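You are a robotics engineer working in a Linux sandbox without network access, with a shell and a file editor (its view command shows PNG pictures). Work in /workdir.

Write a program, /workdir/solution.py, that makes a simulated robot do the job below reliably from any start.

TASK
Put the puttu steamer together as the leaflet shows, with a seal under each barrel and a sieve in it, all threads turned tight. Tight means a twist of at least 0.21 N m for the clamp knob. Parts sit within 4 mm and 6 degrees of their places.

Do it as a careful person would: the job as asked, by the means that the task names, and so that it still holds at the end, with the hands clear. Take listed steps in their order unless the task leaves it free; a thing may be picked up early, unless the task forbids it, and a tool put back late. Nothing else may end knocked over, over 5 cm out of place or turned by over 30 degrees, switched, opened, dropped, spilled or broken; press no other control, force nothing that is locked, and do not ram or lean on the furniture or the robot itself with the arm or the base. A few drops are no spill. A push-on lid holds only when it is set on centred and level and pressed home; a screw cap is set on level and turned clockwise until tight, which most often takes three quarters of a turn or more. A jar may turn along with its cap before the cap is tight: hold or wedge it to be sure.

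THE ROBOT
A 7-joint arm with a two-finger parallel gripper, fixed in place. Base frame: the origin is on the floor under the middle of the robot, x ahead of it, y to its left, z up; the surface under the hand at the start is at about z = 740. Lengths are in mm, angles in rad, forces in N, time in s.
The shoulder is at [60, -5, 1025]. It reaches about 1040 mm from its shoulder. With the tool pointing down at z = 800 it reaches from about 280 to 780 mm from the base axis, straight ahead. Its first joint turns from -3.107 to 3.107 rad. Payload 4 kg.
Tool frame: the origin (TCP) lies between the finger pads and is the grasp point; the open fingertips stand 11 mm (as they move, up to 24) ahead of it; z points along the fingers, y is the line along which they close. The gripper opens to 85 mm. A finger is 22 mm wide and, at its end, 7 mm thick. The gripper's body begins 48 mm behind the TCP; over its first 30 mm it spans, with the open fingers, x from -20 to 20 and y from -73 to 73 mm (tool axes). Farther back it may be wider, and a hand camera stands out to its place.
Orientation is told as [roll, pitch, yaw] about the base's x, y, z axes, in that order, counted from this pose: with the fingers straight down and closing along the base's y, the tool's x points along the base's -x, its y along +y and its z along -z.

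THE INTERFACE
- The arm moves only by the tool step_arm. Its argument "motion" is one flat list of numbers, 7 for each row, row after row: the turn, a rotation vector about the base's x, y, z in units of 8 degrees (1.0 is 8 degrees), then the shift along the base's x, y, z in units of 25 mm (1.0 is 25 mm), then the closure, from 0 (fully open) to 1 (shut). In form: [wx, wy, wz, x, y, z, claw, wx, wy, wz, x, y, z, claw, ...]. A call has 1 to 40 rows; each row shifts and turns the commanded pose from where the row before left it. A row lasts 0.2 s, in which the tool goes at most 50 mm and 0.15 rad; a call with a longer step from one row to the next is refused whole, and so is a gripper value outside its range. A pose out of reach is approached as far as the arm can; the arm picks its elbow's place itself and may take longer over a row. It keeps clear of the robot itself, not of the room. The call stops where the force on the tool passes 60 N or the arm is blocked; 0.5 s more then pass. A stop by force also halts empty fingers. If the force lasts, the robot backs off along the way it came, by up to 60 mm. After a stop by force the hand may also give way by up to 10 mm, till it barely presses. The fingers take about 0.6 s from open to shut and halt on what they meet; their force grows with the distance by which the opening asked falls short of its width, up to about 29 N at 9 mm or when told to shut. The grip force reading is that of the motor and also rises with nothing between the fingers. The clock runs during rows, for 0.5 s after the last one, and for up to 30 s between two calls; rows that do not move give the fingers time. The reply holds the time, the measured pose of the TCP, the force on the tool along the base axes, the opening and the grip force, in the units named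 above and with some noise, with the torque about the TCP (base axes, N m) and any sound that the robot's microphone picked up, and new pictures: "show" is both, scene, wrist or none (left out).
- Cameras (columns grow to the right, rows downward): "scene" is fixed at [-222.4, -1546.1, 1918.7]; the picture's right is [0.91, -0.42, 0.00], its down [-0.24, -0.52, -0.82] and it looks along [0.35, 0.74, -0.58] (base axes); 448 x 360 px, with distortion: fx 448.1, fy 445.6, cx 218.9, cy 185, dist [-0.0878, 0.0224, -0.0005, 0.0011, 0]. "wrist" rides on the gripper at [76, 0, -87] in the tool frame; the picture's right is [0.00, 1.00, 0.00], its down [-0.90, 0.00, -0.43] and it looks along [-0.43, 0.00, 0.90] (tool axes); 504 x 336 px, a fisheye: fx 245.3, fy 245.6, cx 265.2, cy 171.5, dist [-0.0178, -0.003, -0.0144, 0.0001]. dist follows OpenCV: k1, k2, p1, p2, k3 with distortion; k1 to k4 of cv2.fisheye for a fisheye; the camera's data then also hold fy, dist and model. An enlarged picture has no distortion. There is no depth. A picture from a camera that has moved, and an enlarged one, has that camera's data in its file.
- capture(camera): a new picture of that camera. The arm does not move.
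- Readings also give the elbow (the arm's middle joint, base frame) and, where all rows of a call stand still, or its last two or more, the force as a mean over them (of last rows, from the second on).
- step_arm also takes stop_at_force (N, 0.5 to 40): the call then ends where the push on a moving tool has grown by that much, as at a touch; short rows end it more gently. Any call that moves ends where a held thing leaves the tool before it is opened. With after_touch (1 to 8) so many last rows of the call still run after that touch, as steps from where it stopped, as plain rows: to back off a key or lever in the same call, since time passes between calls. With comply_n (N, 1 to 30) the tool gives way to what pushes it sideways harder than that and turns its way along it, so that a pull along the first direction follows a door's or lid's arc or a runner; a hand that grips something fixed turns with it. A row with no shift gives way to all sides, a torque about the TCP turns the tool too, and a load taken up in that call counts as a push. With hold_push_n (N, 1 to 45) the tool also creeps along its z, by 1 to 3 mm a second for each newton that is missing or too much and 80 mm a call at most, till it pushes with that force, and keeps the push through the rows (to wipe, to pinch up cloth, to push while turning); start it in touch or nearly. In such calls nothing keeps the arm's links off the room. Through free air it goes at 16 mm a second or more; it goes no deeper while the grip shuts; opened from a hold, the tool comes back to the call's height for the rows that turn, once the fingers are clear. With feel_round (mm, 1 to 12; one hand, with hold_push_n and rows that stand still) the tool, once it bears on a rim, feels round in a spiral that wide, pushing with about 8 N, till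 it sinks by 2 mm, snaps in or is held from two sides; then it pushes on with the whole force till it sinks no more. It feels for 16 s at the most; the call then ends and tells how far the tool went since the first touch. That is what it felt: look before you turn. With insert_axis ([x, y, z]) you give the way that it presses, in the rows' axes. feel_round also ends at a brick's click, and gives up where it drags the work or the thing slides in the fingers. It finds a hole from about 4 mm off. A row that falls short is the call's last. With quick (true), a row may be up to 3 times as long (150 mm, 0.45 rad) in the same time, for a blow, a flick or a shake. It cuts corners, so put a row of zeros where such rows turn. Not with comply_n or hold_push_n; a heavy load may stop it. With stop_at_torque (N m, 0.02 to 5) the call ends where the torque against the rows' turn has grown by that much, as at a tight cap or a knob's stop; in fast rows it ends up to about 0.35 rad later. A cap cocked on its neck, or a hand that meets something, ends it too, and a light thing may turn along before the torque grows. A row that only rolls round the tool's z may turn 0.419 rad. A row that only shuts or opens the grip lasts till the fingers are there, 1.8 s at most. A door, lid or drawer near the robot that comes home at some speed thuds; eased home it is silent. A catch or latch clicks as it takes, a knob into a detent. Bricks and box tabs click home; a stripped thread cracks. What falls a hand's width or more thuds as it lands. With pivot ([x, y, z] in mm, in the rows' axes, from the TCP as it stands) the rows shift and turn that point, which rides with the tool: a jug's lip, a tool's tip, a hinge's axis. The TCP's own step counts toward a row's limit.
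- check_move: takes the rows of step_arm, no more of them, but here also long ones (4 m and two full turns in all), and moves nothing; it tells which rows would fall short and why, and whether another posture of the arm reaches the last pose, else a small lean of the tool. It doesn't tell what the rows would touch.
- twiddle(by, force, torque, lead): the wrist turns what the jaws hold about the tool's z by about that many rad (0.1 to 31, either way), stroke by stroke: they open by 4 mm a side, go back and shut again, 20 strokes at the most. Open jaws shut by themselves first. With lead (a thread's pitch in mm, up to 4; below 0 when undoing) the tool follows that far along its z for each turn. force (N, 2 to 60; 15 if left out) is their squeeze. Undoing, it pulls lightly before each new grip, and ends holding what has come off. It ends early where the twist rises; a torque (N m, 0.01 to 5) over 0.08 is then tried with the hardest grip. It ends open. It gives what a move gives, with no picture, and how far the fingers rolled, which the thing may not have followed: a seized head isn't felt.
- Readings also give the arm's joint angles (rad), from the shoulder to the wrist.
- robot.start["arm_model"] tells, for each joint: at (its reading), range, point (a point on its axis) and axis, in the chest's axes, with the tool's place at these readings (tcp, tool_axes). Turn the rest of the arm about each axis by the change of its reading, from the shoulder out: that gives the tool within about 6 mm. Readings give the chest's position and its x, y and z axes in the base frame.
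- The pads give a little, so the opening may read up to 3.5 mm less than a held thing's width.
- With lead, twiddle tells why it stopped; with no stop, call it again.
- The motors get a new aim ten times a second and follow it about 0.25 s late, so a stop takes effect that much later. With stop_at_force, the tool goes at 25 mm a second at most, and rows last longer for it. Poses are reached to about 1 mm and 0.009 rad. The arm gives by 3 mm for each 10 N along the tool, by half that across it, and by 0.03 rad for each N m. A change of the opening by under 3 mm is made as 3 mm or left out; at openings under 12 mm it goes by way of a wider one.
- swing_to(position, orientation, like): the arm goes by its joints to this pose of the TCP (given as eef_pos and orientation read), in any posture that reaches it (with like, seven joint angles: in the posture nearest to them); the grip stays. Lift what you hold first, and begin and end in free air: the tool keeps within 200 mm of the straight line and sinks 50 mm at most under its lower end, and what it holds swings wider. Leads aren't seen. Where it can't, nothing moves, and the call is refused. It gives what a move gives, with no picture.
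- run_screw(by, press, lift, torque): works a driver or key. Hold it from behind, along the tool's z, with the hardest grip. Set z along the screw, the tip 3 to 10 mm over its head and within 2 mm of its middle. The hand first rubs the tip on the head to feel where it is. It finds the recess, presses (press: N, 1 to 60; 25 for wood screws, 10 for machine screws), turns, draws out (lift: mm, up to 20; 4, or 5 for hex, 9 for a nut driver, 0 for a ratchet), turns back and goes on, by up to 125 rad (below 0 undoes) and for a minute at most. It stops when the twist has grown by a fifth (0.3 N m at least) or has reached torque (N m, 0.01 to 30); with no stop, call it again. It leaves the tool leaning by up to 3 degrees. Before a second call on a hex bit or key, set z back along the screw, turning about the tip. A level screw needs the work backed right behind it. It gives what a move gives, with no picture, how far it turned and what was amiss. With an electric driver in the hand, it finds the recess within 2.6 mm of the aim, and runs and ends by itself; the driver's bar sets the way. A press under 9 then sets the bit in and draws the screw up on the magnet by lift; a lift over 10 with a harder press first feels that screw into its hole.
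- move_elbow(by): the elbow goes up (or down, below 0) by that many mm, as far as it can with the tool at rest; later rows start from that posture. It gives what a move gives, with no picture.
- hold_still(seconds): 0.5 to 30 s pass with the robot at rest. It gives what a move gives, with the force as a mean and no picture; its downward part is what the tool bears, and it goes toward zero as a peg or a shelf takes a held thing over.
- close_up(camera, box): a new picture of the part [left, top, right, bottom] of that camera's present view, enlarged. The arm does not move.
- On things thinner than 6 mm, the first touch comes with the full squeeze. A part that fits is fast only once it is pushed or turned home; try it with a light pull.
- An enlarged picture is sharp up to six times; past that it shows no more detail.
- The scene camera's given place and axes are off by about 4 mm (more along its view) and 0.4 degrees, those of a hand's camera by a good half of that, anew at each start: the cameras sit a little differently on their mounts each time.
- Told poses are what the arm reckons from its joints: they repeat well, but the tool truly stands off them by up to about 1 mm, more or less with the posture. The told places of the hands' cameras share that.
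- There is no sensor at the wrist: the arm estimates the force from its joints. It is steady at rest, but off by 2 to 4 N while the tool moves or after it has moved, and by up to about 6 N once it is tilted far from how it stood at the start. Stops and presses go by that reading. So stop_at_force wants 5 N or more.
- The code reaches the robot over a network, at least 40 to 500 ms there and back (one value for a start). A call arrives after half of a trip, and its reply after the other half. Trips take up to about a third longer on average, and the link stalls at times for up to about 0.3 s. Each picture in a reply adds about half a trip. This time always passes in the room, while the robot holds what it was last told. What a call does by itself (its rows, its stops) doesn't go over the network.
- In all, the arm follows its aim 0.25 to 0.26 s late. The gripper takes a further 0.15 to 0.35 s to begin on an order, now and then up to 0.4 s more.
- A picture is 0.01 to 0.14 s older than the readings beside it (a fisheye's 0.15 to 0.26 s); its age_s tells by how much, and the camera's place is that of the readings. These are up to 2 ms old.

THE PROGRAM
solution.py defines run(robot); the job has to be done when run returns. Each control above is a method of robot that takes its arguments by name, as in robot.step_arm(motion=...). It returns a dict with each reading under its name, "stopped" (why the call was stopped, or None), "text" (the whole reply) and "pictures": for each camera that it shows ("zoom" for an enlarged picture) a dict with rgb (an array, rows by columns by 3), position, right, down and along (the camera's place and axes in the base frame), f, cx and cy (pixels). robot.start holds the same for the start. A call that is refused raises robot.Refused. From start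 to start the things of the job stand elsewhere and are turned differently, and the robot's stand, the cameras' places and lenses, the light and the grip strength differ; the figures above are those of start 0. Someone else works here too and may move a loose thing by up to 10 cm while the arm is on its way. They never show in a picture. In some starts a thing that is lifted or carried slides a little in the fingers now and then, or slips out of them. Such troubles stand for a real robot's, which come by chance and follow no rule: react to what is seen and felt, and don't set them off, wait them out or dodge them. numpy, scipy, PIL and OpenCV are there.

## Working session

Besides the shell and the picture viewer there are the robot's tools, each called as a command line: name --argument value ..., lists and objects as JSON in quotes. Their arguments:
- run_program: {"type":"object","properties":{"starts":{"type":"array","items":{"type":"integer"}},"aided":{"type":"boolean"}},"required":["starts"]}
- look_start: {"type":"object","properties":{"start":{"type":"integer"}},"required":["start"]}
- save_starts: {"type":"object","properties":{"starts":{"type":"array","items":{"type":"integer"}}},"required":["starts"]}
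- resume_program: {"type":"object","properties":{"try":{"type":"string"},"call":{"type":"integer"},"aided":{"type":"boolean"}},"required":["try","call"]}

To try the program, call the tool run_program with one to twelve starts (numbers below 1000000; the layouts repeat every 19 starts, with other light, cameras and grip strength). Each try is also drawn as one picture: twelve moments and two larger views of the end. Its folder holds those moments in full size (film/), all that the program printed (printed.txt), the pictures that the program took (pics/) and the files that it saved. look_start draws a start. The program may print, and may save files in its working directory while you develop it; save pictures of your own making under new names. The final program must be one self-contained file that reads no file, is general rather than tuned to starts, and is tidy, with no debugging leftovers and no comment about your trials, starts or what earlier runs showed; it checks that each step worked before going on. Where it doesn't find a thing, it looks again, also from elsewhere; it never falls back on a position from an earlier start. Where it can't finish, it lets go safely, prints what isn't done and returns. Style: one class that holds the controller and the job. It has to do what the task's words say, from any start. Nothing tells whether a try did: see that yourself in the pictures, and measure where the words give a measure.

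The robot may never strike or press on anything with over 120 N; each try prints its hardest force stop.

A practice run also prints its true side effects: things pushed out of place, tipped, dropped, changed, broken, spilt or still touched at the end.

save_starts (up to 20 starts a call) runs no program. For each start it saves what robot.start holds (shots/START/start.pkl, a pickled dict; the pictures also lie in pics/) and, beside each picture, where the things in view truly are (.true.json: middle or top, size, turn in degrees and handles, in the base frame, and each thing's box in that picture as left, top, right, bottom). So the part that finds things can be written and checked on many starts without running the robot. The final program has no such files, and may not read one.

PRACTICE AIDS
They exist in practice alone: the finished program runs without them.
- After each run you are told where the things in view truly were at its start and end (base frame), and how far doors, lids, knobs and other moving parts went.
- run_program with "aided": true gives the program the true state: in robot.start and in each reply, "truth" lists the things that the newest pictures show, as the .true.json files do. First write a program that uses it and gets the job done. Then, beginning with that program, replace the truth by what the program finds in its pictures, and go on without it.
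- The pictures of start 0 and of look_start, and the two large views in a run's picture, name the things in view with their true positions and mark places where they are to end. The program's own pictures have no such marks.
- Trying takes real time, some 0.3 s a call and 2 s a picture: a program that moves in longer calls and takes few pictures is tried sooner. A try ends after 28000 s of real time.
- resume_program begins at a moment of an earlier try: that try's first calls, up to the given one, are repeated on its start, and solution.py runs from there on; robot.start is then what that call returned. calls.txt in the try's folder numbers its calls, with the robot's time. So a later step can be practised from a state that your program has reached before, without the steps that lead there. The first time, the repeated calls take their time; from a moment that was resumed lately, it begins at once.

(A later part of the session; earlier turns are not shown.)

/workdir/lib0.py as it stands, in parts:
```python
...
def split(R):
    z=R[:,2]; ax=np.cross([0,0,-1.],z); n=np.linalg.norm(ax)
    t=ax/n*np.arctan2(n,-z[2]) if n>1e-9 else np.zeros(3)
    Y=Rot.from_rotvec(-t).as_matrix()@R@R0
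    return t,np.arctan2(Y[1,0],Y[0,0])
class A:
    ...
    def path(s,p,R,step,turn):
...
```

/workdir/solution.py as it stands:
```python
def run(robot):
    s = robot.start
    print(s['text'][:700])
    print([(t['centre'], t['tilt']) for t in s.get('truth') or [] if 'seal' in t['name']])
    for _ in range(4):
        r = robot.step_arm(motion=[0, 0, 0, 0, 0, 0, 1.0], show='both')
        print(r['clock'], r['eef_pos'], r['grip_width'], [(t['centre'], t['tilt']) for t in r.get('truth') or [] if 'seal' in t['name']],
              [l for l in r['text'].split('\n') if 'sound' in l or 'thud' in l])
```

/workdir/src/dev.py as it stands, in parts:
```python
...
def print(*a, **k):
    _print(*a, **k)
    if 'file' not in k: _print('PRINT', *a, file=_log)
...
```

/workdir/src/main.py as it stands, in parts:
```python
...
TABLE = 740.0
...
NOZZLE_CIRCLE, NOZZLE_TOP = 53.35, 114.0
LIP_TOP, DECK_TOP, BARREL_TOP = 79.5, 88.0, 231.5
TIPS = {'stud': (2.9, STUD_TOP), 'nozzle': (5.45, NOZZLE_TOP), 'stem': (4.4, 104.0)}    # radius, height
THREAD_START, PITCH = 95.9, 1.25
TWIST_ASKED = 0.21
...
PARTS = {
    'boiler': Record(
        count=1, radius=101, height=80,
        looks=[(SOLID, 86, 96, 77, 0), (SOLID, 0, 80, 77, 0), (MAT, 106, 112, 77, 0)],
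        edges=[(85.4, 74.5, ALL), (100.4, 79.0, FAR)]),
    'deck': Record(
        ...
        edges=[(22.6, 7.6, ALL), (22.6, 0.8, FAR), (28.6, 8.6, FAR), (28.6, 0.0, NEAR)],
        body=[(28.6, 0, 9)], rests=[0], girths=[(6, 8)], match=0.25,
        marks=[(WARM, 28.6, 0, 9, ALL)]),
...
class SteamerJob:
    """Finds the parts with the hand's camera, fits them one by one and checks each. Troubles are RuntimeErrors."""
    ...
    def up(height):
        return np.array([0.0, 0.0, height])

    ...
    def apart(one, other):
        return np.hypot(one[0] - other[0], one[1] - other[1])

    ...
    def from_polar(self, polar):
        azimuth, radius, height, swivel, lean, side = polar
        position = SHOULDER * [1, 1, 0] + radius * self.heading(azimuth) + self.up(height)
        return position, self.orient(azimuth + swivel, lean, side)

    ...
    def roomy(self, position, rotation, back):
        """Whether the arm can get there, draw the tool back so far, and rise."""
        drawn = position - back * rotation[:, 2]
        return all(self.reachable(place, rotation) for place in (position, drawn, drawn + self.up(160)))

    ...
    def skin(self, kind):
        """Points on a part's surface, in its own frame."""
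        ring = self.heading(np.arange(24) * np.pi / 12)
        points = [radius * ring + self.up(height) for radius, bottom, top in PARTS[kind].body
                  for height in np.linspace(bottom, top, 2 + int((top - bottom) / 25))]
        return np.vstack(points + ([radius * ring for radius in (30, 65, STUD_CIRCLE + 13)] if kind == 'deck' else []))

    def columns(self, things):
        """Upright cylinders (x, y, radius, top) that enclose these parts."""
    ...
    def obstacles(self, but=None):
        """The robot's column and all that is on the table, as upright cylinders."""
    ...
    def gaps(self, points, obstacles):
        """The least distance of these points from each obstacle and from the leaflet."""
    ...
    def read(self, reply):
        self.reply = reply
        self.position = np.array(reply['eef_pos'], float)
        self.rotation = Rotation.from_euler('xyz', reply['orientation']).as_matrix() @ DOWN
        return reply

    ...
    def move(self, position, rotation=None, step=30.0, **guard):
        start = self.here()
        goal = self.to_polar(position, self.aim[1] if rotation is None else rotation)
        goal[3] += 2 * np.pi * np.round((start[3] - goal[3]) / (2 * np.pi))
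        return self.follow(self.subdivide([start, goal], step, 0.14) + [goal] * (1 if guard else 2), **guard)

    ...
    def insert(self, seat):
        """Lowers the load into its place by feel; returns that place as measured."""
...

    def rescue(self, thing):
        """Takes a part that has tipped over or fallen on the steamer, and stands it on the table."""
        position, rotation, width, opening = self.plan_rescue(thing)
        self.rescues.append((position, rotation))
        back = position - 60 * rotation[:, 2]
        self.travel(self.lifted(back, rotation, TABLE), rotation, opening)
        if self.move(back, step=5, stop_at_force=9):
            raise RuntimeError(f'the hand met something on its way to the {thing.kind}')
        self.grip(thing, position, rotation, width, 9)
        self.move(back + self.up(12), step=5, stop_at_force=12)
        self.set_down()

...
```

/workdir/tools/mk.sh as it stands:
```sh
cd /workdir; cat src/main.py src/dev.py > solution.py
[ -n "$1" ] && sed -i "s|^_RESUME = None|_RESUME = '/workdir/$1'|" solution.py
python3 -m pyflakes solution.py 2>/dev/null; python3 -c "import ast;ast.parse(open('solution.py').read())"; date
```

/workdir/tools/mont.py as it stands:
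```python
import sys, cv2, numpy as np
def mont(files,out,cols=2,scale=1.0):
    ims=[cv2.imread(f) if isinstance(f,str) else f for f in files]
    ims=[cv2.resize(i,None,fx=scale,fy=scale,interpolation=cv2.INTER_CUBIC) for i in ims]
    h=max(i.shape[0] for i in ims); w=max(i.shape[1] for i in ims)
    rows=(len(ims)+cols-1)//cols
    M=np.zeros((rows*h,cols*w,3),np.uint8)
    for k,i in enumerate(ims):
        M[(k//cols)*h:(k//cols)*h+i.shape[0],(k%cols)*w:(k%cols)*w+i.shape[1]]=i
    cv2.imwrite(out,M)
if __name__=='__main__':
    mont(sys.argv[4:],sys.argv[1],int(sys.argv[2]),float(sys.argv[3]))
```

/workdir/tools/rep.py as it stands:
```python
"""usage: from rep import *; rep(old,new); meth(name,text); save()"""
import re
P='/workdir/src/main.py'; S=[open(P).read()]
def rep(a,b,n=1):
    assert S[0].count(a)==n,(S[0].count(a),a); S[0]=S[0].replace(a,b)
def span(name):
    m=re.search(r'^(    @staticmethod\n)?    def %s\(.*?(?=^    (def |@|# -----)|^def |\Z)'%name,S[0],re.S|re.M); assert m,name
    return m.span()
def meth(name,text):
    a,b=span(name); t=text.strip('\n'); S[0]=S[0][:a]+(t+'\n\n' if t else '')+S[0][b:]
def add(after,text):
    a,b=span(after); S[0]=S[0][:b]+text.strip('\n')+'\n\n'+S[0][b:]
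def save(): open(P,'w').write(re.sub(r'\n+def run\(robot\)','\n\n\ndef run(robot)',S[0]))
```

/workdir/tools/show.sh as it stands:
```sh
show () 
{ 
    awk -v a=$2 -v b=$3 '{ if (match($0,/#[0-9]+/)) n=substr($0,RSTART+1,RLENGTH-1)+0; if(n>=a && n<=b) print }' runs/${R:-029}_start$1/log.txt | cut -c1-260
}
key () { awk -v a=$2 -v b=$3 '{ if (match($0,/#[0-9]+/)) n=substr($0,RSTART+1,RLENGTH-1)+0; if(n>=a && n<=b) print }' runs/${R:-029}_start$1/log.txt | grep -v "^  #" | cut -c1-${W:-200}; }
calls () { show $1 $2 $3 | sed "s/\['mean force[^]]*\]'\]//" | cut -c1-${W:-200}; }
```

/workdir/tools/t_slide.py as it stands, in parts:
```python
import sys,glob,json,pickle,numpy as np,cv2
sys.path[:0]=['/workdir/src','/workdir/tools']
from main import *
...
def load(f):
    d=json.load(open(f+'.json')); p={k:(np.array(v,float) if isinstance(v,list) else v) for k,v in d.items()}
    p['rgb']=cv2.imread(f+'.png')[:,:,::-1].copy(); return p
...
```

```bash
cd /workdir; cp src/main.py solution.py; cd runs/042_start105; python3 - <<'EOF'
import json,glob,re
fs=sorted(glob.glob('pics/*.json'),key=lambda f:int(f[5:].split('_')[0]))
print(' '.join(f"{f[5:-5]}({','.join(str(round(x)) for x in json.load(open(f))['position'])})" for f in fs if 40<int(f[5:].split('_')[0])<300))
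EOF
sed -n '40,260p' calls.txt | awk '{printf "%s:%s:%s ",$1,$2,substr($4,1,2)}'
```

```text
041_zoom(608,206,916) 044_zoom(501,233,932) 052_zoom(419,204,932) 055_zoom(477,-129,1109) 059_zoom(609,-352,898) 072_wrist(429,-92,1219) 074_wrist(382,200,1219) 077_wrist(578,357,1219) 079_wrist(709,22,1220) 082_wrist(623,-326,1219) 084_wrist(348,-560,1219) 087_wrist(251,-328,1220) 089_wrist(600,-400,1039) 092_wrist(506,-185,1039) 095_wrist(479,-532,987) 097_wrist(367,-373,1040) 116_wrist(429,-92,1220) 123_wrist(383,200,1219) 126_wrist(578,358,1219) 128_wrist(709,22,1219) 130_wrist(622,-326,1219) 133_wrist(348,-561,1219) 135_wrist(250,-329,1219) 137_wrist(144,-473,1219) 140_wrist(397,-343,1220) 142_wrist(428,-93,1219) 144_wrist(565,-127,1219) 146_wrist(518,143,1220) 149_wrist(357,376,1219) 156_wrist(626,-465,1040) 158_wrist(543,-245,1039) 160_wrist(478,-575,998) 163_wrist(394,-426,1039) 183_wrist(428,-92,1219) 187_wrist(383,200,1219) 190_wrist(578,358,1220) 192_wrist(709,22,1220) 194_wrist(622,-326,1220) 196_wrist(348,-560,1219) 198_wrist(252,-328,1220) 201_wrist(144,-473,1220) 203_wrist(396,-342,1220) 205_wrist(429,-93,1219) 207_wrist(564,-127,1220) 210_wrist(518,143,1219) 212_wrist(357,376,1219) 219_wrist(621,-461,1039) 221_wrist(538,-240,1038) 223_wrist(474,-572,996) 230_wrist(389,-421,1038) 243_wrist(428,-92,1218) 245_wrist(382,200,1219) 247_wrist(578,358,1219) 249_wrist(709,22,1218) 251_wrist(622,-326,1218) 254_wrist(348,-560,1218) 256_wrist(251,-328,1219) 258_wrist(570,-400,1039) 260_wrist(482,-183,1039) 262_wrist(444,-530,987) 265_wrist(338,-367,1040) 282_wrist(429,-93,1218) 284_wrist(383,200,1219) 291_wrist(579,357,1219) 293_wrist(710,23,1219) 295_wrist(622,-326,1219) 297_wrist(349,-560,1219) 299_wrist(251,-329,1219)
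40:79.9:cl 41:89.5:st 42:89.8:cl 43:91.5:st 44:95.9:st 45:96.3:cl 46:97.9:st 47:99.8:st 48:101.4:st 49:103.0:st 50:105.8:st 51:107.2:st 52:108.6:st 53:109.9:st 54:114.0:st 55:114.3:ca 56:117.5:st 57:117.8:ca 58:121.0:st 59:121.3:ca 60:125.5:st 61:125.8:ca 62:130.0:st 63:130.4:ca 64:134.6:st 65:134.9:ca 66:138.1:st 67:138.4:ca 68:145.2:st 69:145.5:ca 70:150.7:st 71:151.1:ca 72:157.9:st 73:158.3:ca 74:162.3:st 75:162.7:ca 76:165.2:st 77:167.0:st 78:168.9:sw 79:170.1:st 80:171.7:sw 81:176.8:st 82:178.0:st 83:181.5:st 84:182.9:st 85:184.5:st 86:187.0:st 87:188.7:st 88:190.3:st 89:191.5:st 90:195.6:st 91:195.9:ca 92:197.3:st 93:199.3:sw 94:200.6:st 95:202.3:sw 96:205.4:st 97:205.7:ca 98:208.9:st 99:209.3:ca 100:213.5:st 101:213.8:ca 102:218.1:st 103:218.4:ca 104:222.6:st 105:222.9:ca 106:226.1:st 107:226.5:ca 108:231.1:st 109:231.4:ca 110:234.7:st 111:235.0:ca 112:238.2:st 113:238.5:ca 114:241.3:st 115:241.6:ca 116:244.8:st 117:245.2:ca 118:248.3:st 119:248.7:ca 120:253.9:st 121:256.2:sw 122:257.5:st 123:259.7:sw 124:266.5:st 125:266.8:ca 126:272.8:st 127:273.1:ca 128:280.4:st 129:280.8:ca 130:285.3:st 131:285.7:ca 132:288.1:st 133:289.9:st 134:291.8:sw 135:293.0:st 136:294.8:sw 137:296.1:st 138:297.6:sw 139:302.6:st 140:303.8:st 141:307.2:st 142:308.9:st 143:310.5:st 144:312.5:st 145:314.0:st 146:315.9:st 147:317.1:st 148:321.4:st 149:321.7:ca 150:323.2:st 151:325.4:sw 152:328.4:st 153:328.8:ca 154:332.0:st 155:332.3:ca 156:336.5:st 157:336.9:ca 158:341.1:st 159:341.4:ca 160:345.6:st 161:345.9:ca 162:349.1:st 163:349.5:ca 164:354.3:st 165:354.6:ca 166:357.8:st 167:358.1:ca 168:361.4:st 169:361.7:ca 170:364.5:st 171:364.8:ca 172:368.1:st 173:368.4:ca 174:371.6:st 175:372.0:ca 176:376.9:st 177:379.3:sw 178:380.6:st 179:382.4:sw 180:389.1:st 181:389.5:ca 182:395.1:st 183:395.5:ca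 184:402.8:st 185:403.2:ca 186:404.6:st 187:406.4:sw 188:407.6:st 189:409.2:sw 190:413.5:st 191:413.9:ca 192:416.3:st 193:422.1:st 194:423.4:st 195:426.8:st 196:428.4:st 197:430.1:st 198:432.0:st 199:433.4:st 200:435.3:st 201:436.5:st 202:440.7:st 203:441.1:ca 204:444.2:st 205:444.7:ca 206:447.9:st 207:448.2:ca 208:452.4:st 209:452.7:ca 210:456.9:st 211:457.3:ca 212:461.4:st 213:461.8:ca 214:465.0:st 215:465.3:ca 216:471.5:st 217:471.9:ca 218:477.1:st 219:477.5:ca 220:484.3:st 221:484.6:ca 222:488.6:st 223:488.9:ca 224:491.3:st 225:495.0:st 226:496.2:st 227:499.6:st 228:501.1:st 229:502.7:st 230:506.4:st 231:512.9:st 232:517.4:st 233:518.8:st 234:520.6:st 235:522.1:st 236:524.3:st 237:525.7:st 238:530.8:st 239:531.2:ca 240:534.4:st 241:534.7:ca 242:536.1:st 243:538.3:sw 244:539.6:st 245:541.8:sw 246:544.8:st 247:545.1:ca 248:549.3:st 249:549.6:ca 250:553.9:st 251:554.2:ca 252:558.4:st 253:558.8:ca 254:562.0:st 255:562.3:ca 256:568.7:st 257:569.0:ca 258:574.6:st 259:575.0:ca 260:582.2:st 
```

```bash
cd /workdir/runs/042_start105/pics; python3 ../../../tools/mont.py /workdir/v/m.png 3 1.0 059_zoom.png 089_wrist.png 092_wrist.png 156_wrist.png 158_wrist.png 219_wrist.png 258_wrist.png 260_wrist.png 116_wrist.png; ls | grep -v json | sort -n | awk -F_ '$1>299 && $1<400' | tr '\n' ' '
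```

```text
301_wrist.png 304_wrist.png 306_wrist.png 308_wrist.png 316_zoom.png 320_zoom.png 326_wrist.png 327_wrist.png 334_zoom.png 336_zoom.png 340_zoom.png 346_wrist.png 353_zoom.png 357_zoom.png 363_zoom.png 364_zoom.png 369_zoom.png 
```

View /workdir/v/m.png

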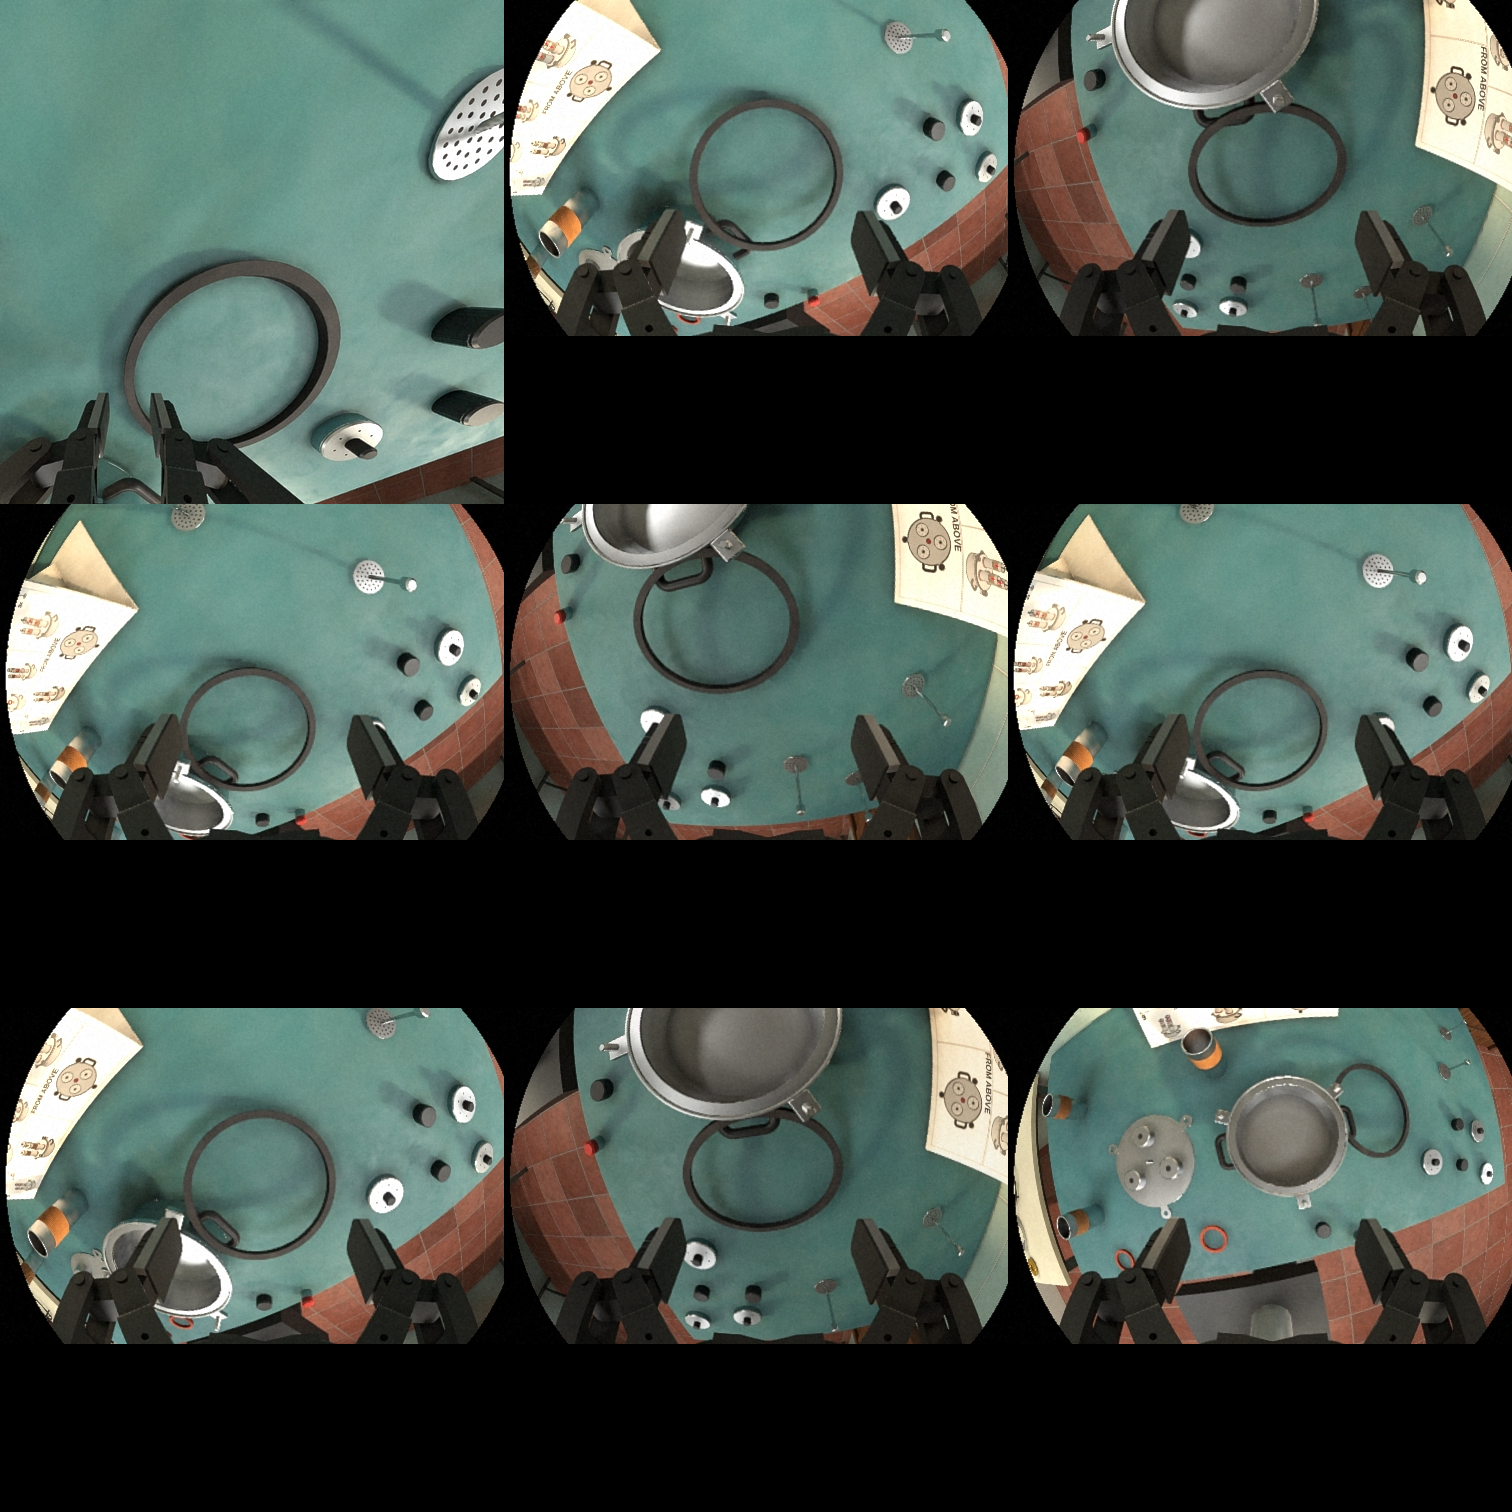

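```bash
cd /workdir; cat > /tmp/e.py <<'EOF'
import sys
sys.path.insert(0,'/workdir/tools')
from rep import *
rep("""girths=[(6, 8)], match=0.25,""","""girths=[(6, 8)], match=0.62,""")
rep("""    def rescue(self, thing):
""","""    def draw_out(self):
        \"\"\"Draws a load that lies beside the boiler out from under its rim, lugs and handles, as far as there is room.\"\"\"
        bulk = self.bulk(self.load.width, self.load) @ self.rotation.T + self.position
        body = bulk[-len(self.skin(self.load.kind)):]
        middle = body.mean(0)
        if middle[2] > TABLE + LIP_TOP or self.apart(middle, self.steamer) < PARTS['boiler'].radius:
            return
        outward = (middle - self.steamer[:3]) * [1, 1, 0] / self.apart(middle, self.steamer)
        neighbours = np.vstack([self.obstacles()[:1], self.columns(self.loose)])
        for way in np.arange(OVERHANG - self.apart(body.T, self.steamer).min(), 0, -8):
            goal = self.aim[0] + way * outward
            if self.gaps(bulk + way * outward, neighbours).min() > 5 and self.roomy(goal, self.aim[1], 60):
                self.move(goal, step=5, stop_at_force=9)
                return

    def rescue(self, thing):
""")
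rep("""        self.move(back + self.up(12), step=5, stop_at_force=12)
""","""        self.draw_out()
        self.move(self.aim[0] - 60 * rotation[:, 2], step=5, stop_at_force=12)
""")
rep("""LIP_TOP, DECK_TOP, BARREL_TOP = 79.5, 88.0, 231.5
""","""LIP_TOP, DECK_TOP, BARREL_TOP = 79.5, 88.0, 231.5
OVERHANG = 142.0                # how far the boiler's lugs and handles reach from its axis
""")
save()
EOF
python3 /tmp/e.py; awk 'length>120{print NR": "length}' src/main.py; bash tools/mk.sh; cat >> solution.py <<'EOF'
ORDER_STOP = 'deck'
_oi = SteamerJob.install
def _inst(s, kind):
    if kind == ORDER_STOP: raise KeyboardInterrupt
    return _oi(s, kind)
SteamerJob.install = _inst
_run = run
def run(robot):
    try: _run(robot)
    except KeyboardInterrupt: pass
EOF
sed -i 's/if k != .robot. and not callable(v)}/if k not in ("robot","troubles") and not callable(v)}/' solution.py src/dev.py; grep -c '"troubles"' src/dev.py
```

```text
1205: 121
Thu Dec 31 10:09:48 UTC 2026
2
```

resume_program --try "runs/042_start105" --call 91 --aided true

```text
start 105: the program ran to its end; ended at 560 s after 168 calls; force stops 0; side effects: none; picture: runs/045_start105/film.png
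truly, at the start (base frame, mm): boiler gasket middle [490.0, -371.0, 744.0], turned -94.0 degrees; nozzle deck middle [465.0, 158.0, 755.0], turned -89.0 degrees; vent weight middle [222.0, -229.0, 756.0], turned 80.0 degrees; nozzle seal middle [289.0, 67.0, 744.0], turned -17.0 degrees; puttu barrel middle [667.0, 352.0, 808.0], turned -179.0 degrees; barrel sieve middle [741.0, -438.0, 792.0], turned -82.0 degrees; barrel lid middle [334.0, -440.0, 756.0], turned 148.0 degrees; nozzle seal middle [267.0, 191.0, 744.0], turned -14.0 degrees; puttu barrel middle [399.0, 361.0, 808.0], turned 84.0 degrees; barrel sieve middle [654.0, -628.0, 792.0], turned 135.0 degrees; barrel lid middle [259.0, -648.0, 756.0], turned -20.0 degrees; nozzle seal middle [273.0, 316.0, 744.0], turned 13.0 degrees; puttu barrel middle [632.0, -20.0, 808.0], turned 122.0 degrees; barrel sieve middle [541.0, -561.0, 792.0], turned 54.0 degrees; barrel lid middle [378.0, -629.0, 756.0], turned -14.0 degrees; clamp knob middle [306.0, -541.0, 751.0], turned -67.0 degrees
truly, at the end (base frame, mm): boiler gasket middle [453.0, -125.0, 820.0], turned -81.0 degrees; nozzle deck middle [465.0, 158.0, 755.0], turned -89.0 degrees; vent weight middle [222.0, -229.0, 756.0], turned 80.0 degrees; nozzle seal middle [289.0, 67.0, 744.0], turned -17.0 degrees; puttu barrel middle [667.0, 352.0, 808.0], turned -179.0 degrees; barrel sieve middle [741.0, -438.0, 792.0], turned -82.0 degrees; barrel lid middle [334.0, -440.0, 756.0], turned 148.0 degrees; nozzle seal middle [267.0, 191.0, 744.0], turned -14.0 degrees; puttu barrel middle [399.0, 361.0, 808.0], turned 84.0 degrees; barrel sieve middle [654.0, -628.0, 792.0], turned 135.0 degrees; barrel lid middle [259.0, -648.0, 756.0], turned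 -20.0 degrees; nozzle seal middle [273.0, 316.0, 744.0], turned 13.0 degrees; puttu barrel middle [632.0, -20.0, 808.0], turned 122.0 degrees; barrel sieve middle [541.0, -561.0, 792.0], turned 54.0 degrees; barrel lid middle [378.0, -629.0, 756.0], turned -14.0 degrees; clamp knob middle [306.0, -541.0, 751.0], turned -67.0 degrees
no gasket is to be seen
the gasket had to be set upright
```

```bash
cd /workdir; . tools/show.sh; R=045; W=230; grep -n "PLAN_RESCUE\|MATCH_STRAY\|PRINT\|SET_DOWN" runs/045_start105/log.txt | cut -c1-250; n=$(grep PLAN_RESCUE runs/045_start105/log.txt | head -1 | grep -o '#[0-9]*' | tr -d '#'); calls 105 $n $((n+20))
```

```text
45:PRINT no gasket is to be seen
76:MATCH_STRAY #98 t400.1 ('gasket', 4, 'score 0.57', array([ 469.87, -309.41,  773.61]), 18, [([470.0, -308.0, 771.0], 17)])
77:PLAN_RESCUE #98 t400.1 ('gasket', array([ -0.49, 551.59, 805.48,   2.67,  -0.  ,   0.  ]), (9, 25))
101:SET_DOWN #114 t441.9 [ -0.56 603.42 792.95   2.98   0.2    0.15]
102:PRINT the gasket had to be set upright
123:MATCH_STRAY #143 t509.4 ('gasket', 4, 'score 0.69', array([ 517.28, -406.76,  744.5 ]), 0, [([517.0, -405.0, 744.0], 0)])
MATCH_STRAY #98 t400.1 ('gasket', 4, 'score 0.57', array([ 469.87, -309.41,  773.61]), 18, [([470.0, -308.0, 771.0], 17)])
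PLAN_RESCUE #98 t400.1 ('gasket', array([ -0.49, 551.59, 805.48,   2.67,  -0.  ,   0.  ]), (9, 25))
  #99 t403.1 rows2  p[494.4, -378.0, 951.9] F[-1.4, -0.4, -0.7] T-0.07 w85.3 j7 -1.735 e[323, -125, 1329] 
  #100 t404.9 rows2  p[494.3, -378.0, 951.9] F[-1.3, -0.3, -0.8] T-0.07 w24.8 j7 -1.735 e[323, -125, 1329] 
ELBOW #101 t406.7 [291.1, -152.1, 1342.2] [493.9, -378.1, 952.4] [-0.562, 0.714, 0.318, 1.14, -0.211, 1.319, -1.869] None
  #102 t407.9 rows2  p[494.0, -378.1, 951.8] F[-0.1, -0.2, -1.2] T-0.21 w24.8 j7 -1.869 e[291, -152, 1341] 
ELBOW #103 t409.4 [275.0, -169.0, 1344.0] [494.1, -378.0, 951.8] [-0.648, 0.707, 0.145, 1.136, -0.098, 1.307, -1.946] None
  #104 t414.4 rows21  p[544.7, -261.5, 865.6] F[-0.7, -0.5, 0.0] T-0.07 w24.8 j7 -0.642 e[284, -179, 1333] 
  #105 t415.7 rows2 {'stop_at_force': 9} p[545.4, -262.0, 865.9] F[-0.8, 0.5, 0.5] T-0.06 w24.8 j7 -0.641 e[285, -179, 1332] 
  #106 t419.1 rows13 {'stop_at_force': 9} p[545.0, -261.9, 805.4] F[-0.1, -0.5, 0.9] T0.03 w24.8 j7 -0.654 e[306, -190, 1308] 
NEWPLACE #107 boiler gasket [ 474. -316.  772.] 17
  #107 t420.7 rows1  p[545.2, -261.8, 805.9] F[0.3, -0.5, 0.6] T0.02 w7.2 j7 -0.654 e[306, -191, 1308] 
  #108 t422.4 rows4  p[545.9, -262.2, 816.7] F[-1.8, 0.2, -3.6] T-0.15 w7.2 j7 -0.646 e[303, -189, 1312] 
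HELD #108 gasket [ 7.75 -0.15  5.41] tilt 16
  #109 t425.4 rows11 {'stop_at_force': 9} p[550.0, -310.9, 817.2] F[-0.6, 1.2, -1.2] T-0.13 w7.6 j7 -0.559 e[304, -212, 1294] 
HELD #109 gasket [ 7.19 -0.46  5.9 ] tilt 16
  #110 t428.9 rows13 {'stop_at_force': 12} p[550.0, -310.5, 877.6] F[-0.1, 0.3, -3.3] T-0.14 w7.6 j7 -0.552 e[285, -202, 1317] 
HELD #110 gasket [ 7.52 -0.23  6.3 ] tilt 16
NEWPLACE #111 boiler gasket [ 517. -405.  777.] 3
  #111 t433.7 rows11  p[571.4, -327.9, 799.8] F[0.1, -0.9, 2.4] T0.06 w7.6 j7 -0.581 e[327, -174, 1300] 
HELD #111 gasket [ 7.5  -0.01  6.18] tilt 3
  #112 t438.1 rows18 {'stop_at_force': 6} p[571.2, -328.2, 769.0] F[-0.5, -0.4, 6.6] T0.09 w7.2 j7 -0.607 e[340, -177, 1285] 
HELD #112 gasket [7.91 0.06 3.43] tilt 3
  #113 t440.0 rows1  p[571.1, -328.2, 769.0] F[0.6, -1.5, 2.8] T0.09 w21.2 j7 -0.607 e[339, -177, 1285] 
  #114 t441.9 rows5  p[570.2, -322.2, 791.9] F[-0.3, -1.2, -2.4] T-0.24 w21.2 j7 -0.59 e[330, -172, 1298] 
SET_DOWN #114 t441.9 [ -0.56 603.42 792.95   2.98   0.2    0.15]
PRINT the gasket had to be set upright
  #115 t443.3 rows1  p[570.1, -322.2, 791.7] F[-0.4, -1.2, -2.5] T-0.24 w29.2 j7 -0.59 e[330, -172, 1298] 
  #116 t445.5 rows7  p[569.8, -321.9, 917.1] F[0.2, -1.8, -1.5] T-0.07 w29.2 j7 -0.473 e[285, -151, 1347] 
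  #117 t447.1 rows3  p[569.7, -322.0, 917.7] F[0.8, -2.0, -1.1] T-0.08 w29.2 j7 -0.473 e[285, -151, 1347] 
  #118 t451.7 rows15  p[389.0, -72.5, 1111.9] F[0.2, -0.8, -0.8] T-0.12 w85.3 j7 0.127 e[-9, 46, 1437] 
```

```bash
cd /workdir; cat > /tmp/e.py <<'EOF'
import sys
sys.path.insert(0,'/workdir/tools')
from rep import *
rep("Draws a load that lies beside the boiler out from under its rim, lugs and handles, as far as there is room.","Draws a load that lies beside the boiler out from under its rim and handles, as far as there is room.")
save()
EOF
python3 /tmp/e.py; cat src/exp3.py
```

```text
# ======================= experiment: forced drops =======================
_P = {'gasket': 0, 'deck': 0, 'knob': 0.35, 'weight': 0.6, 'seal': 0.15, 'barrel': 0.4, 'sieve': 0.4, 'lid': 0.4}
_SEED = 2
_run0 = run
def run(robot):
    rng = np.random.default_rng(_SEED + int(abs(robot.start['eef_pos'][0]) * 10))
    done = set(); of = SteamerJob.follow
    def follow(s, way, **guard):
        key = s.load and (s.load.kind, s.fitted[s.load.kind])
        if key and key not in done and _sys._getframe(2).f_code.co_name == 'sight_seat' and _sys._getframe(1).f_code.co_name == 'travel':
            done.add(key)
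            if rng.random() < _P[key[0]]:
                k = min(int(rng.integers(2, 22)), len(way) - 3); rows = []
                for i, polar in enumerate(way[:k + 3]):
                    p, R = s.from_polar(polar)
                    rows += [*Rotation.from_matrix(R @ s.aim[1].T).as_rotvec() / np.radians(8), *(p - s.aim[0]) / 25, 1.0 if i < k else 1 - (s.load.width + 8) / OPEN]
                    s.aim = (p, R)
                s.command('step_arm', motion=[float(v) for v in rows]); s.track(True, False)
                print('DROP', key, f'#{s.robot.n}', k, 'of', len(way), s.position, file=_log)
                s.set_fingers(0)
                if not s.holding(): raise RuntimeError(f'(forced) the {s.load.kind} left the fingers')
                raise RuntimeError('(forced) still held')
        return of(s, way, **guard)
    SteamerJob.follow = follow
    def tighten(s): s.tight = True; s.locate_deck()
    SteamerJob.tighten = tighten
    _run0(robot)
```

```bash
cd /workdir; python3 - <<'EOF'
s=open('src/exp3.py').read()
s=s.replace("_P = {'gasket': 0, 'deck': 0, 'knob': 0.35, 'weight': 0.6, 'seal': 0.15, 'barrel': 0.4, 'sieve': 0.4, 'lid': 0.4}","_P = {'gasket': 0.7, 'deck': 0.5, 'knob': 0.15, 'weight': 0.3, 'seal': 0.3, 'barrel': 0.25, 'sieve': 0.2, 'lid': 0.2}")
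s=s.replace("k = min(int(rng.integers(2, 22)), len(way) - 3); rows = []","""goal = rng.uniform(120, 170) + PARTS[key[0]].radius * 0.6
                far = [s.apart((lambda p, R: p + R @ s.load.foot)(*s.from_polar(w)), s.steamer) for w in way]
                k = max(1, min(next((i for i, d in enumerate(far) if d < goal), 99) - 1, len(way) - 3, 36)); rows = []""")
s+='''
_od = SteamerJob.draw_out
def _draw(s):
    p = s.position.copy(); _od(s); print('DRAW', s.load.kind, f'#{s.robot.n}', s.position - p, s.reply['ft_force'], s.reply['stopped'], file=_log)
SteamerJob.draw_out = _draw
'''
open('src/exp5.py','w').write(s)
EOF
bash tools/mk.sh; cat src/exp5.py >> solution.py; python3 -c "import ast;ast.parse(open('/workdir/solution.py').read())"
```

```text
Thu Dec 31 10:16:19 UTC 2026
```

run_program --starts '[33,34,35,36,37,38]' --aided true

```text
start 33: the program ran to its end; ended at 1950 s after 947 calls; force stops 0; side effects: none; picture: runs/046_start33/film.png
truly, at the start (base frame, mm): boiler gasket middle [601.0, -406.0, 744.0], turned -95.0 degrees; nozzle deck middle [584.0, 158.0, 755.0], turned -95.0 degrees; vent weight middle [634.0, -62.0, 756.0], turned 136.0 degrees; nozzle seal middle [310.0, -140.0, 744.0], turned -165.0 degrees; puttu barrel middle [632.0, 367.0, 808.0], turned -43.0 degrees; barrel sieve middle [753.0, -522.0, 792.0], turned 82.0 degrees; barrel lid middle [414.0, -488.0, 756.0], turned -137.0 degrees; nozzle seal middle [323.0, 89.0, 744.0], turned 179.0 degrees; puttu barrel middle [325.0, 436.0, 808.0], turned -179.0 degrees; barrel sieve middle [354.0, -314.0, 792.0], turned -172.0 degrees; barrel lid middle [502.0, -641.0, 756.0], turned 13.0 degrees; nozzle seal middle [283.0, 350.0, 744.0], turned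 -169.0 degrees; puttu barrel middle [373.0, 282.0, 808.0], turned 37.0 degrees; barrel sieve middle [645.0, -560.0, 792.0], turned -154.0 degrees; barrel lid middle [302.0, -610.0, 756.0], turned 151.0 degrees; clamp knob middle [318.0, -252.0, 751.0], turned 56.0 degrees
truly, at the end (base frame, mm): boiler gasket middle [499.0, -120.0, 819.0], turned 2.0 degrees; nozzle deck middle [508.0, -108.0, 839.0], turned 150.0 degrees; vent weight middle [501.0, -120.0, 852.0], turned 104.0 degrees; nozzle seal middle [474.0, -167.0, 832.0], turned -164.0 degrees; puttu barrel middle [554.0, -120.0, 904.0], turned -90.0 degrees; barrel lid middle [473.0, -166.0, 975.0], turned -104.0 degrees; nozzle seal middle [555.0, -120.0, 832.0], turned -178.0 degrees; puttu barrel middle [474.0, -73.0, 904.0], turned -92.0 degrees; barrel lid middle [475.0, -73.0, 975.0], turned 58.0 degrees; nozzle seal middle [475.0, -73.0, 832.0], turned -141.0 degrees; puttu barrel middle [474.0, -167.0, 904.0], turned -27.0 degrees; barrel lid middle [554.0, -120.0, 975.0], turned -156.0 degrees; clamp knob middle [386.0, -120.0, 840.0], turned -80.0 degrees; clamp knob middle [557.0, -219.0, 840.0], turned 67.0 degrees; clamp knob middle [557.0, -22.0, 840.0], turned -140.0 degrees; puttu boiler middle [488.0, -120.0, 792.0], turned -90.0 degrees
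(forced) the gasket left the fingers
the gasket had to be set upright
(forced) the seal left the fingers
the fingers missed the seal
the fingers met something on their way to the seal
(forced) the barrel left the fingers
the barrel had to be set upright
(forced) the barrel left the fingers
the barrel had to be set upright
the steamer is put together

start 34: the program ran to its end; ended at 2008 s after 935 calls; force stops 0; side effects: none; picture: runs/046_start34/film.png
truly, at the start (base frame, mm): boiler gasket middle [242.0, -625.0, 744.0], turned -138.0 degrees; nozzle deck middle [623.0, -263.0, 755.0], turned -135.0 degrees; vent weight middle [299.0, -280.0, 756.0], turned -30.0 degrees; nozzle seal middle [468.0, -183.0, 744.0], turned -18.0 degrees; puttu barrel middle [743.0, 17.0, 808.0], turned -65.0 degrees; barrel sieve middle [158.0, -821.0, 792.0], turned -145.0 degrees; barrel lid middle [31.0, -657.0, 756.0], turned -156.0 degrees; nozzle seal middle [526.0, -86.0, 744.0], turned 79.0 degrees; puttu barrel middle [688.0, -94.0, 808.0], turned 160.0 degrees; barrel sieve middle [13.0, -814.0, 792.0], turned -99.0 degrees; barrel lid middle [-27.0, -580.0, 756.0], turned -141.0 degrees; nozzle seal middle [609.0, 29.0, 744.0], turned 29.0 degrees; puttu barrel middle [870.0, -198.0, 808.0], turned 55.0 degrees; barrel sieve middle [331.0, -743.0, 792.0], turned -91.0 degrees; barrel lid middle [-129.0, -652.0, 756.0], turned 102.0 degrees; clamp knob middle [190.0, -368.0, 751.0], turned 127.0 degrees
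truly, at the end (base frame, mm): nozzle deck middle [401.0, -430.0, 839.0], turned -135.0 degrees; vent weight middle [411.0, -440.0, 852.0], turned -84.0 degrees; nozzle seal middle [359.0, -454.0, 832.0], turned -9.0 degrees; puttu barrel middle [357.0, -454.0, 904.0], turned -123.0 degrees; barrel lid middle [449.0, -478.0, 975.0], turned -110.0 degrees; nozzle seal middle [449.0, -479.0, 832.0], turned -51.0 degrees; puttu barrel middle [425.0, -387.0, 904.0], turned 86.0 degrees; barrel lid middle [358.0, -453.0, 975.0], turned -99.0 degrees; nozzle seal middle [425.0, -388.0, 832.0], turned -28.0 degrees; puttu barrel middle [449.0, -477.0, 904.0], turned 24.0 degrees; barrel lid middle [425.0, -387.0, 975.0], turned 165.0 degrees; clamp knob middle [329.0, -358.0, 840.0], turned 23.0 degrees; clamp knob middle [520.0, -409.0, 840.0], turned 6.0 degrees; clamp knob middle [381.0, -549.0, 840.0], turned 4.0 degrees; puttu boiler middle [402.0, -430.0, 792.0], turned -135.0 degrees
(forced) the gasket left the fingers
the gasket had to be set upright
the fingers missed the knob
(forced) the seal left the fingers
(forced) the seal left the fingers
(forced) the barrel left the fingers
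the barrel had to be set upright
(forced) the sieve left the fingers
the sieve had to be set upright
the steamer is put together

start 35: the program ran to its end; ended at 2297 s after 1088 calls; force stops 0; side effects: none; picture: runs/046_start35/film.png
truly, at the start (base frame, mm): boiler gasket middle [509.0, -375.0, 744.0], turned -84.0 degrees; nozzle deck middle [528.0, 146.0, 755.0], turned -86.0 degrees; vent weight middle [263.0, 104.0, 756.0], turned 123.0 degrees; nozzle seal middle [260.0, -111.0, 744.0], turned 17.0 degrees; puttu barrel middle [378.0, 432.0, 808.0], turned -56.0 degrees; barrel sieve middle [357.0, -323.0, 792.0], turned 8.0 degrees; barrel lid middle [306.0, -703.0, 756.0], turned -96.0 degrees; nozzle seal middle [486.0, 360.0, 744.0], turned 95.0 degrees; puttu barrel middle [349.0, 238.0, 808.0], turned 121.0 degrees; barrel sieve middle [433.0, -532.0, 792.0], turned 151.0 degrees; barrel lid middle [350.0, -606.0, 756.0], turned -167.0 degrees; nozzle seal middle [258.0, 317.0, 744.0], turned -163.0 degrees; puttu barrel middle [397.0, 329.0, 808.0], turned 17.0 degrees; barrel sieve middle [288.0, -485.0, 792.0], turned -90.0 degrees; barrel lid middle [612.0, -599.0, 756.0], turned 120.0 degrees; clamp knob middle [315.0, -384.0, 751.0], turned 7.0 degrees
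truly, at the end (base frame, mm): boiler gasket middle [449.0, -125.0, 819.0], turned -135.0 degrees; nozzle deck middle [456.0, -114.0, 839.0], turned 149.0 degrees; vent weight middle [449.0, -127.0, 852.0], turned 62.0 degrees; nozzle seal middle [421.0, -172.0, 832.0], turned -163.0 degrees; puttu barrel middle [422.0, -79.0, 904.0], turned -160.0 degrees; barrel lid middle [502.0, -127.0, 975.0], turned -46.0 degrees; nozzle seal middle [423.0, -80.0, 832.0], turned -73.0 degrees; puttu barrel middle [502.0, -128.0, 904.0], turned -38.0 degrees; barrel lid middle [420.0, -171.0, 975.0], turned -128.0 degrees; nozzle seal middle [502.0, -127.0, 832.0], turned 126.0 degrees; puttu barrel middle [421.0, -172.0, 904.0], turned -53.0 degrees; barrel lid middle [422.0, -78.0, 975.0], turned 156.0 degrees; clamp knob middle [503.0, -226.0, 840.0], turned -5.0 degrees; clamp knob middle [334.0, -123.0, 840.0], turned -8.0 degrees; clamp knob middle [508.0, -28.0, 840.0], turned 96.0 degrees; puttu boiler middle [436.0, -125.0, 792.0], turned -91.0 degrees
the fingers missed the gasket
the gasket had to be set upright
the gasket is not where it was
(forced) the deck left the fingers
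the deck had to be set upright
(forced) the seal left the fingers
(forced) the barrel left the fingers
(forced) the barrel left the fingers
the barrel had to be set upright
the barrel left the fingers
the barrel had to be set upright
the steamer is put together

start 36: the program ran to its end; ended at 1986 s after 877 calls; force stops 0; side effects: none; picture: runs/046_start36/film.png
truly, at the start (base frame, mm): boiler gasket middle [534.0, -453.0, 744.0], turned -87.0 degrees; nozzle deck middle [583.0, 100.0, 755.0], turned -91.0 degrees; vent weight middle [345.0, -112.0, 756.0], turned 158.0 degrees; nozzle seal middle [303.0, 19.0, 744.0], turned 73.0 degrees; puttu barrel middle [427.0, 365.0, 808.0], turned -38.0 degrees; barrel sieve middle [707.0, -552.0, 792.0], turned -158.0 degrees; barrel lid middle [340.0, -373.0, 756.0], turned 2.0 degrees; nozzle seal middle [417.0, 62.0, 744.0], turned -97.0 degrees; puttu barrel middle [416.0, 251.0, 808.0], turned -121.0 degrees; barrel sieve middle [571.0, -753.0, 792.0], turned 72.0 degrees; barrel lid middle [463.0, -712.0, 756.0], turned -175.0 degrees; nozzle seal middle [311.0, 210.0, 744.0], turned -87.0 degrees; puttu barrel middle [648.0, 286.0, 808.0], turned -27.0 degrees; barrel sieve middle [529.0, -594.0, 792.0], turned 85.0 degrees; barrel lid middle [361.0, -744.0, 756.0], turned 140.0 degrees; clamp knob middle [295.0, -290.0, 751.0], turned 110.0 degrees
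truly, at the end (base frame, mm): boiler gasket middle [501.0, -171.0, 819.0], turned -104.0 degrees; nozzle deck middle [508.0, -158.0, 839.0], turned 150.0 degrees; nozzle seal middle [475.0, -217.0, 832.0], turned 97.0 degrees; puttu barrel middle [474.0, -217.0, 904.0], turned -111.0 degrees; barrel lid middle [474.0, -216.0, 975.0], turned 28.0 degrees; nozzle seal middle [555.0, -171.0, 832.0], turned -127.0 degrees; puttu barrel middle [475.0, -123.0, 904.0], turned 27.0 degrees; barrel lid middle [475.0, -123.0, 975.0], turned -132.0 degrees; nozzle seal middle [474.0, -124.0, 832.0], turned 107.0 degrees; puttu barrel middle [555.0, -170.0, 904.0], turned -72.0 degrees; barrel lid middle [556.0, -170.0, 975.0], turned -171.0 degrees; clamp knob middle [386.0, -170.0, 840.0], turned 6.0 degrees; clamp knob middle [557.0, -72.0, 840.0], turned 97.0 degrees; clamp knob middle [557.0, -270.0, 840.0], turned 142.0 degrees; puttu boiler middle [488.0, -171.0, 792.0], turned -90.0 degrees
the fingers missed the deck
(forced) the deck left the fingers
the deck had to be set upright
(forced) the weight left the fingers
the weight had to be set upright
(forced) the seal left the fingers
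(forced) the barrel left the fingers
the barrel had to be set upright
the steamer is put together

start 37: the program ran to its end; ended at 1498 s after 710 calls; force stops 0; side effects: none; picture: runs/046_start37/film.png
truly, at the start (base frame, mm): boiler gasket middle [533.0, -428.0, 744.0], turned -86.0 degrees; nozzle deck middle [475.0, 118.0, 755.0], turned -75.0 degrees; vent weight middle [259.0, 162.0, 756.0], turned -171.0 degrees; nozzle seal middle [289.0, 59.0, 744.0], turned -95.0 degrees; puttu barrel middle [380.0, 357.0, 808.0], turned 52.0 degrees; barrel sieve middle [554.0, -595.0, 792.0], turned 114.0 degrees; barrel lid middle [339.0, -385.0, 756.0], turned 30.0 degrees; nozzle seal middle [267.0, -43.0, 744.0], turned 14.0 degrees; puttu barrel middle [472.0, 373.0, 808.0], turned 139.0 degrees; barrel sieve middle [240.0, -619.0, 792.0], turned -167.0 degrees; barrel lid middle [454.0, -692.0, 756.0], turned 75.0 degrees; nozzle seal middle [255.0, 288.0, 744.0], turned 40.0 degrees; puttu barrel middle [695.0, 231.0, 808.0], turned 125.0 degrees; barrel sieve middle [731.0, -565.0, 792.0], turned 42.0 degrees; barrel lid middle [295.0, -762.0, 756.0], turned -85.0 degrees; clamp knob middle [257.0, -455.0, 751.0], turned -144.0 degrees
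truly, at the end (base frame, mm): nozzle deck middle [457.0, -157.0, 839.0], turned 150.0 degrees; vent weight middle [450.0, -168.0, 852.0], turned 119.0 degrees; nozzle seal middle [505.0, -168.0, 832.0], turned -128.0 degrees; puttu barrel middle [423.0, -215.0, 904.0], turned -26.0 degrees; barrel lid middle [423.0, -215.0, 975.0], turned 53.0 degrees; nozzle seal middle [423.0, -216.0, 832.0], turned -88.0 degrees; puttu barrel middle [504.0, -168.0, 904.0], turned 77.0 degrees; barrel lid middle [423.0, -122.0, 975.0], turned 116.0 degrees; nozzle seal middle [424.0, -122.0, 832.0], turned -152.0 degrees; puttu barrel middle [423.0, -121.0, 904.0], turned 87.0 degrees; barrel lid middle [503.0, -168.0, 975.0], turned -33.0 degrees; clamp knob middle [506.0, -268.0, 840.0], turned 123.0 degrees; clamp knob middle [335.0, -169.0, 840.0], turned 15.0 degrees; clamp knob middle [506.0, -70.0, 840.0], turned -129.0 degrees; puttu boiler middle [437.0, -169.0, 792.0], turned -90.0 degrees
(forced) the deck left the fingers
the deck had to be set upright
(forced) the seal left the fingers
(forced) the sieve left the fingers
the sieve had to be set upright
the steamer is put together

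start 38: the program ran to its end; ended at 3379 s after 1561 calls; force stops 0; side effects: pt lid1 on the floor; picture: runs/046_start38/film.png
truly, at the start (base frame, mm): boiler gasket middle [477.0, -374.0, 744.0], turned -85.0 degrees; nozzle deck middle [493.0, 147.0, 755.0], turned -92.0 degrees; vent weight middle [398.0, 292.0, 756.0], turned 91.0 degrees; nozzle seal middle [254.0, 10.0, 744.0], turned 114.0 degrees; puttu barrel middle [646.0, 410.0, 808.0], turned -137.0 degrees; barrel sieve middle [276.0, -597.0, 792.0], turned -146.0 degrees; barrel lid middle [406.0, -570.0, 756.0], turned 168.0 degrees; nozzle seal middle [503.0, 334.0, 744.0], turned 52.0 degrees; puttu barrel middle [354.0, 355.0, 808.0], turned 47.0 degrees; barrel sieve middle [664.0, -484.0, 792.0], turned -1.0 degrees; barrel lid middle [251.0, -240.0, 756.0], turned 65.0 degrees; nozzle seal middle [288.0, 151.0, 744.0], turned 31.0 degrees; puttu barrel middle [614.0, 314.0, 808.0], turned -88.0 degrees; barrel sieve middle [350.0, -718.0, 792.0], turned -7.0 degrees; barrel lid middle [578.0, -632.0, 756.0], turned -31.0 degrees; clamp knob middle [614.0, -100.0, 751.0], turned 140.0 degrees
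truly, at the end (base frame, mm): boiler gasket middle [453.0, -114.0, 819.0], turned -27.0 degrees; nozzle deck middle [459.0, -103.0, 839.0], turned 151.0 degrees; vent weight middle [453.0, -114.0, 852.0], turned 147.0 degrees; nozzle seal middle [427.0, -162.0, 832.0], turned 42.0 degrees; puttu barrel middle [506.0, -113.0, 904.0], turned 174.0 degrees; barrel lid middle [426.0, -160.0, 975.0], turned -156.0 degrees; nozzle seal middle [425.0, -68.0, 832.0], turned 6.0 degrees; puttu barrel middle [426.0, -161.0, 904.0], turned -27.0 degrees; nozzle seal middle [507.0, -113.0, 832.0], turned -13.0 degrees; puttu barrel middle [424.0, -68.0, 904.0], turned 107.0 degrees; barrel sieve middle [424.0, -67.0, 911.0], turned 48.0 degrees; barrel lid middle [505.0, -113.0, 975.0], turned 6.0 degrees; clamp knob middle [507.0, -15.0, 840.0], turned 17.0 degrees; clamp knob middle [511.0, -212.0, 840.0], turned -132.0 degrees; clamp knob middle [338.0, -117.0, 840.0], turned -8.0 degrees; puttu boiler middle [440.0, -115.0, 792.0], turned -89.0 degrees
(forced) the gasket left the fingers
the gasket had to be set upright
(forced) the knob left the fingers
(forced) the weight left the fingers
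the fingers met something on their way to the weight
the weight had to be set upright
the weight had to be set upright
(forced) the barrel left the fingers
the barrel had to be set upright
(forced) the lid left the fingers
the lid had to be set upright
the fingers missed the lid
no lid is to be seen
the fingers missed the lid
no lid is to be seen
the fingers missed the lid
the fingers missed the lid
the fingers missed the lid
the fingers missed the lid
the fingers missed the lid
no way on after 10 tries
not done: 1 x lid
```

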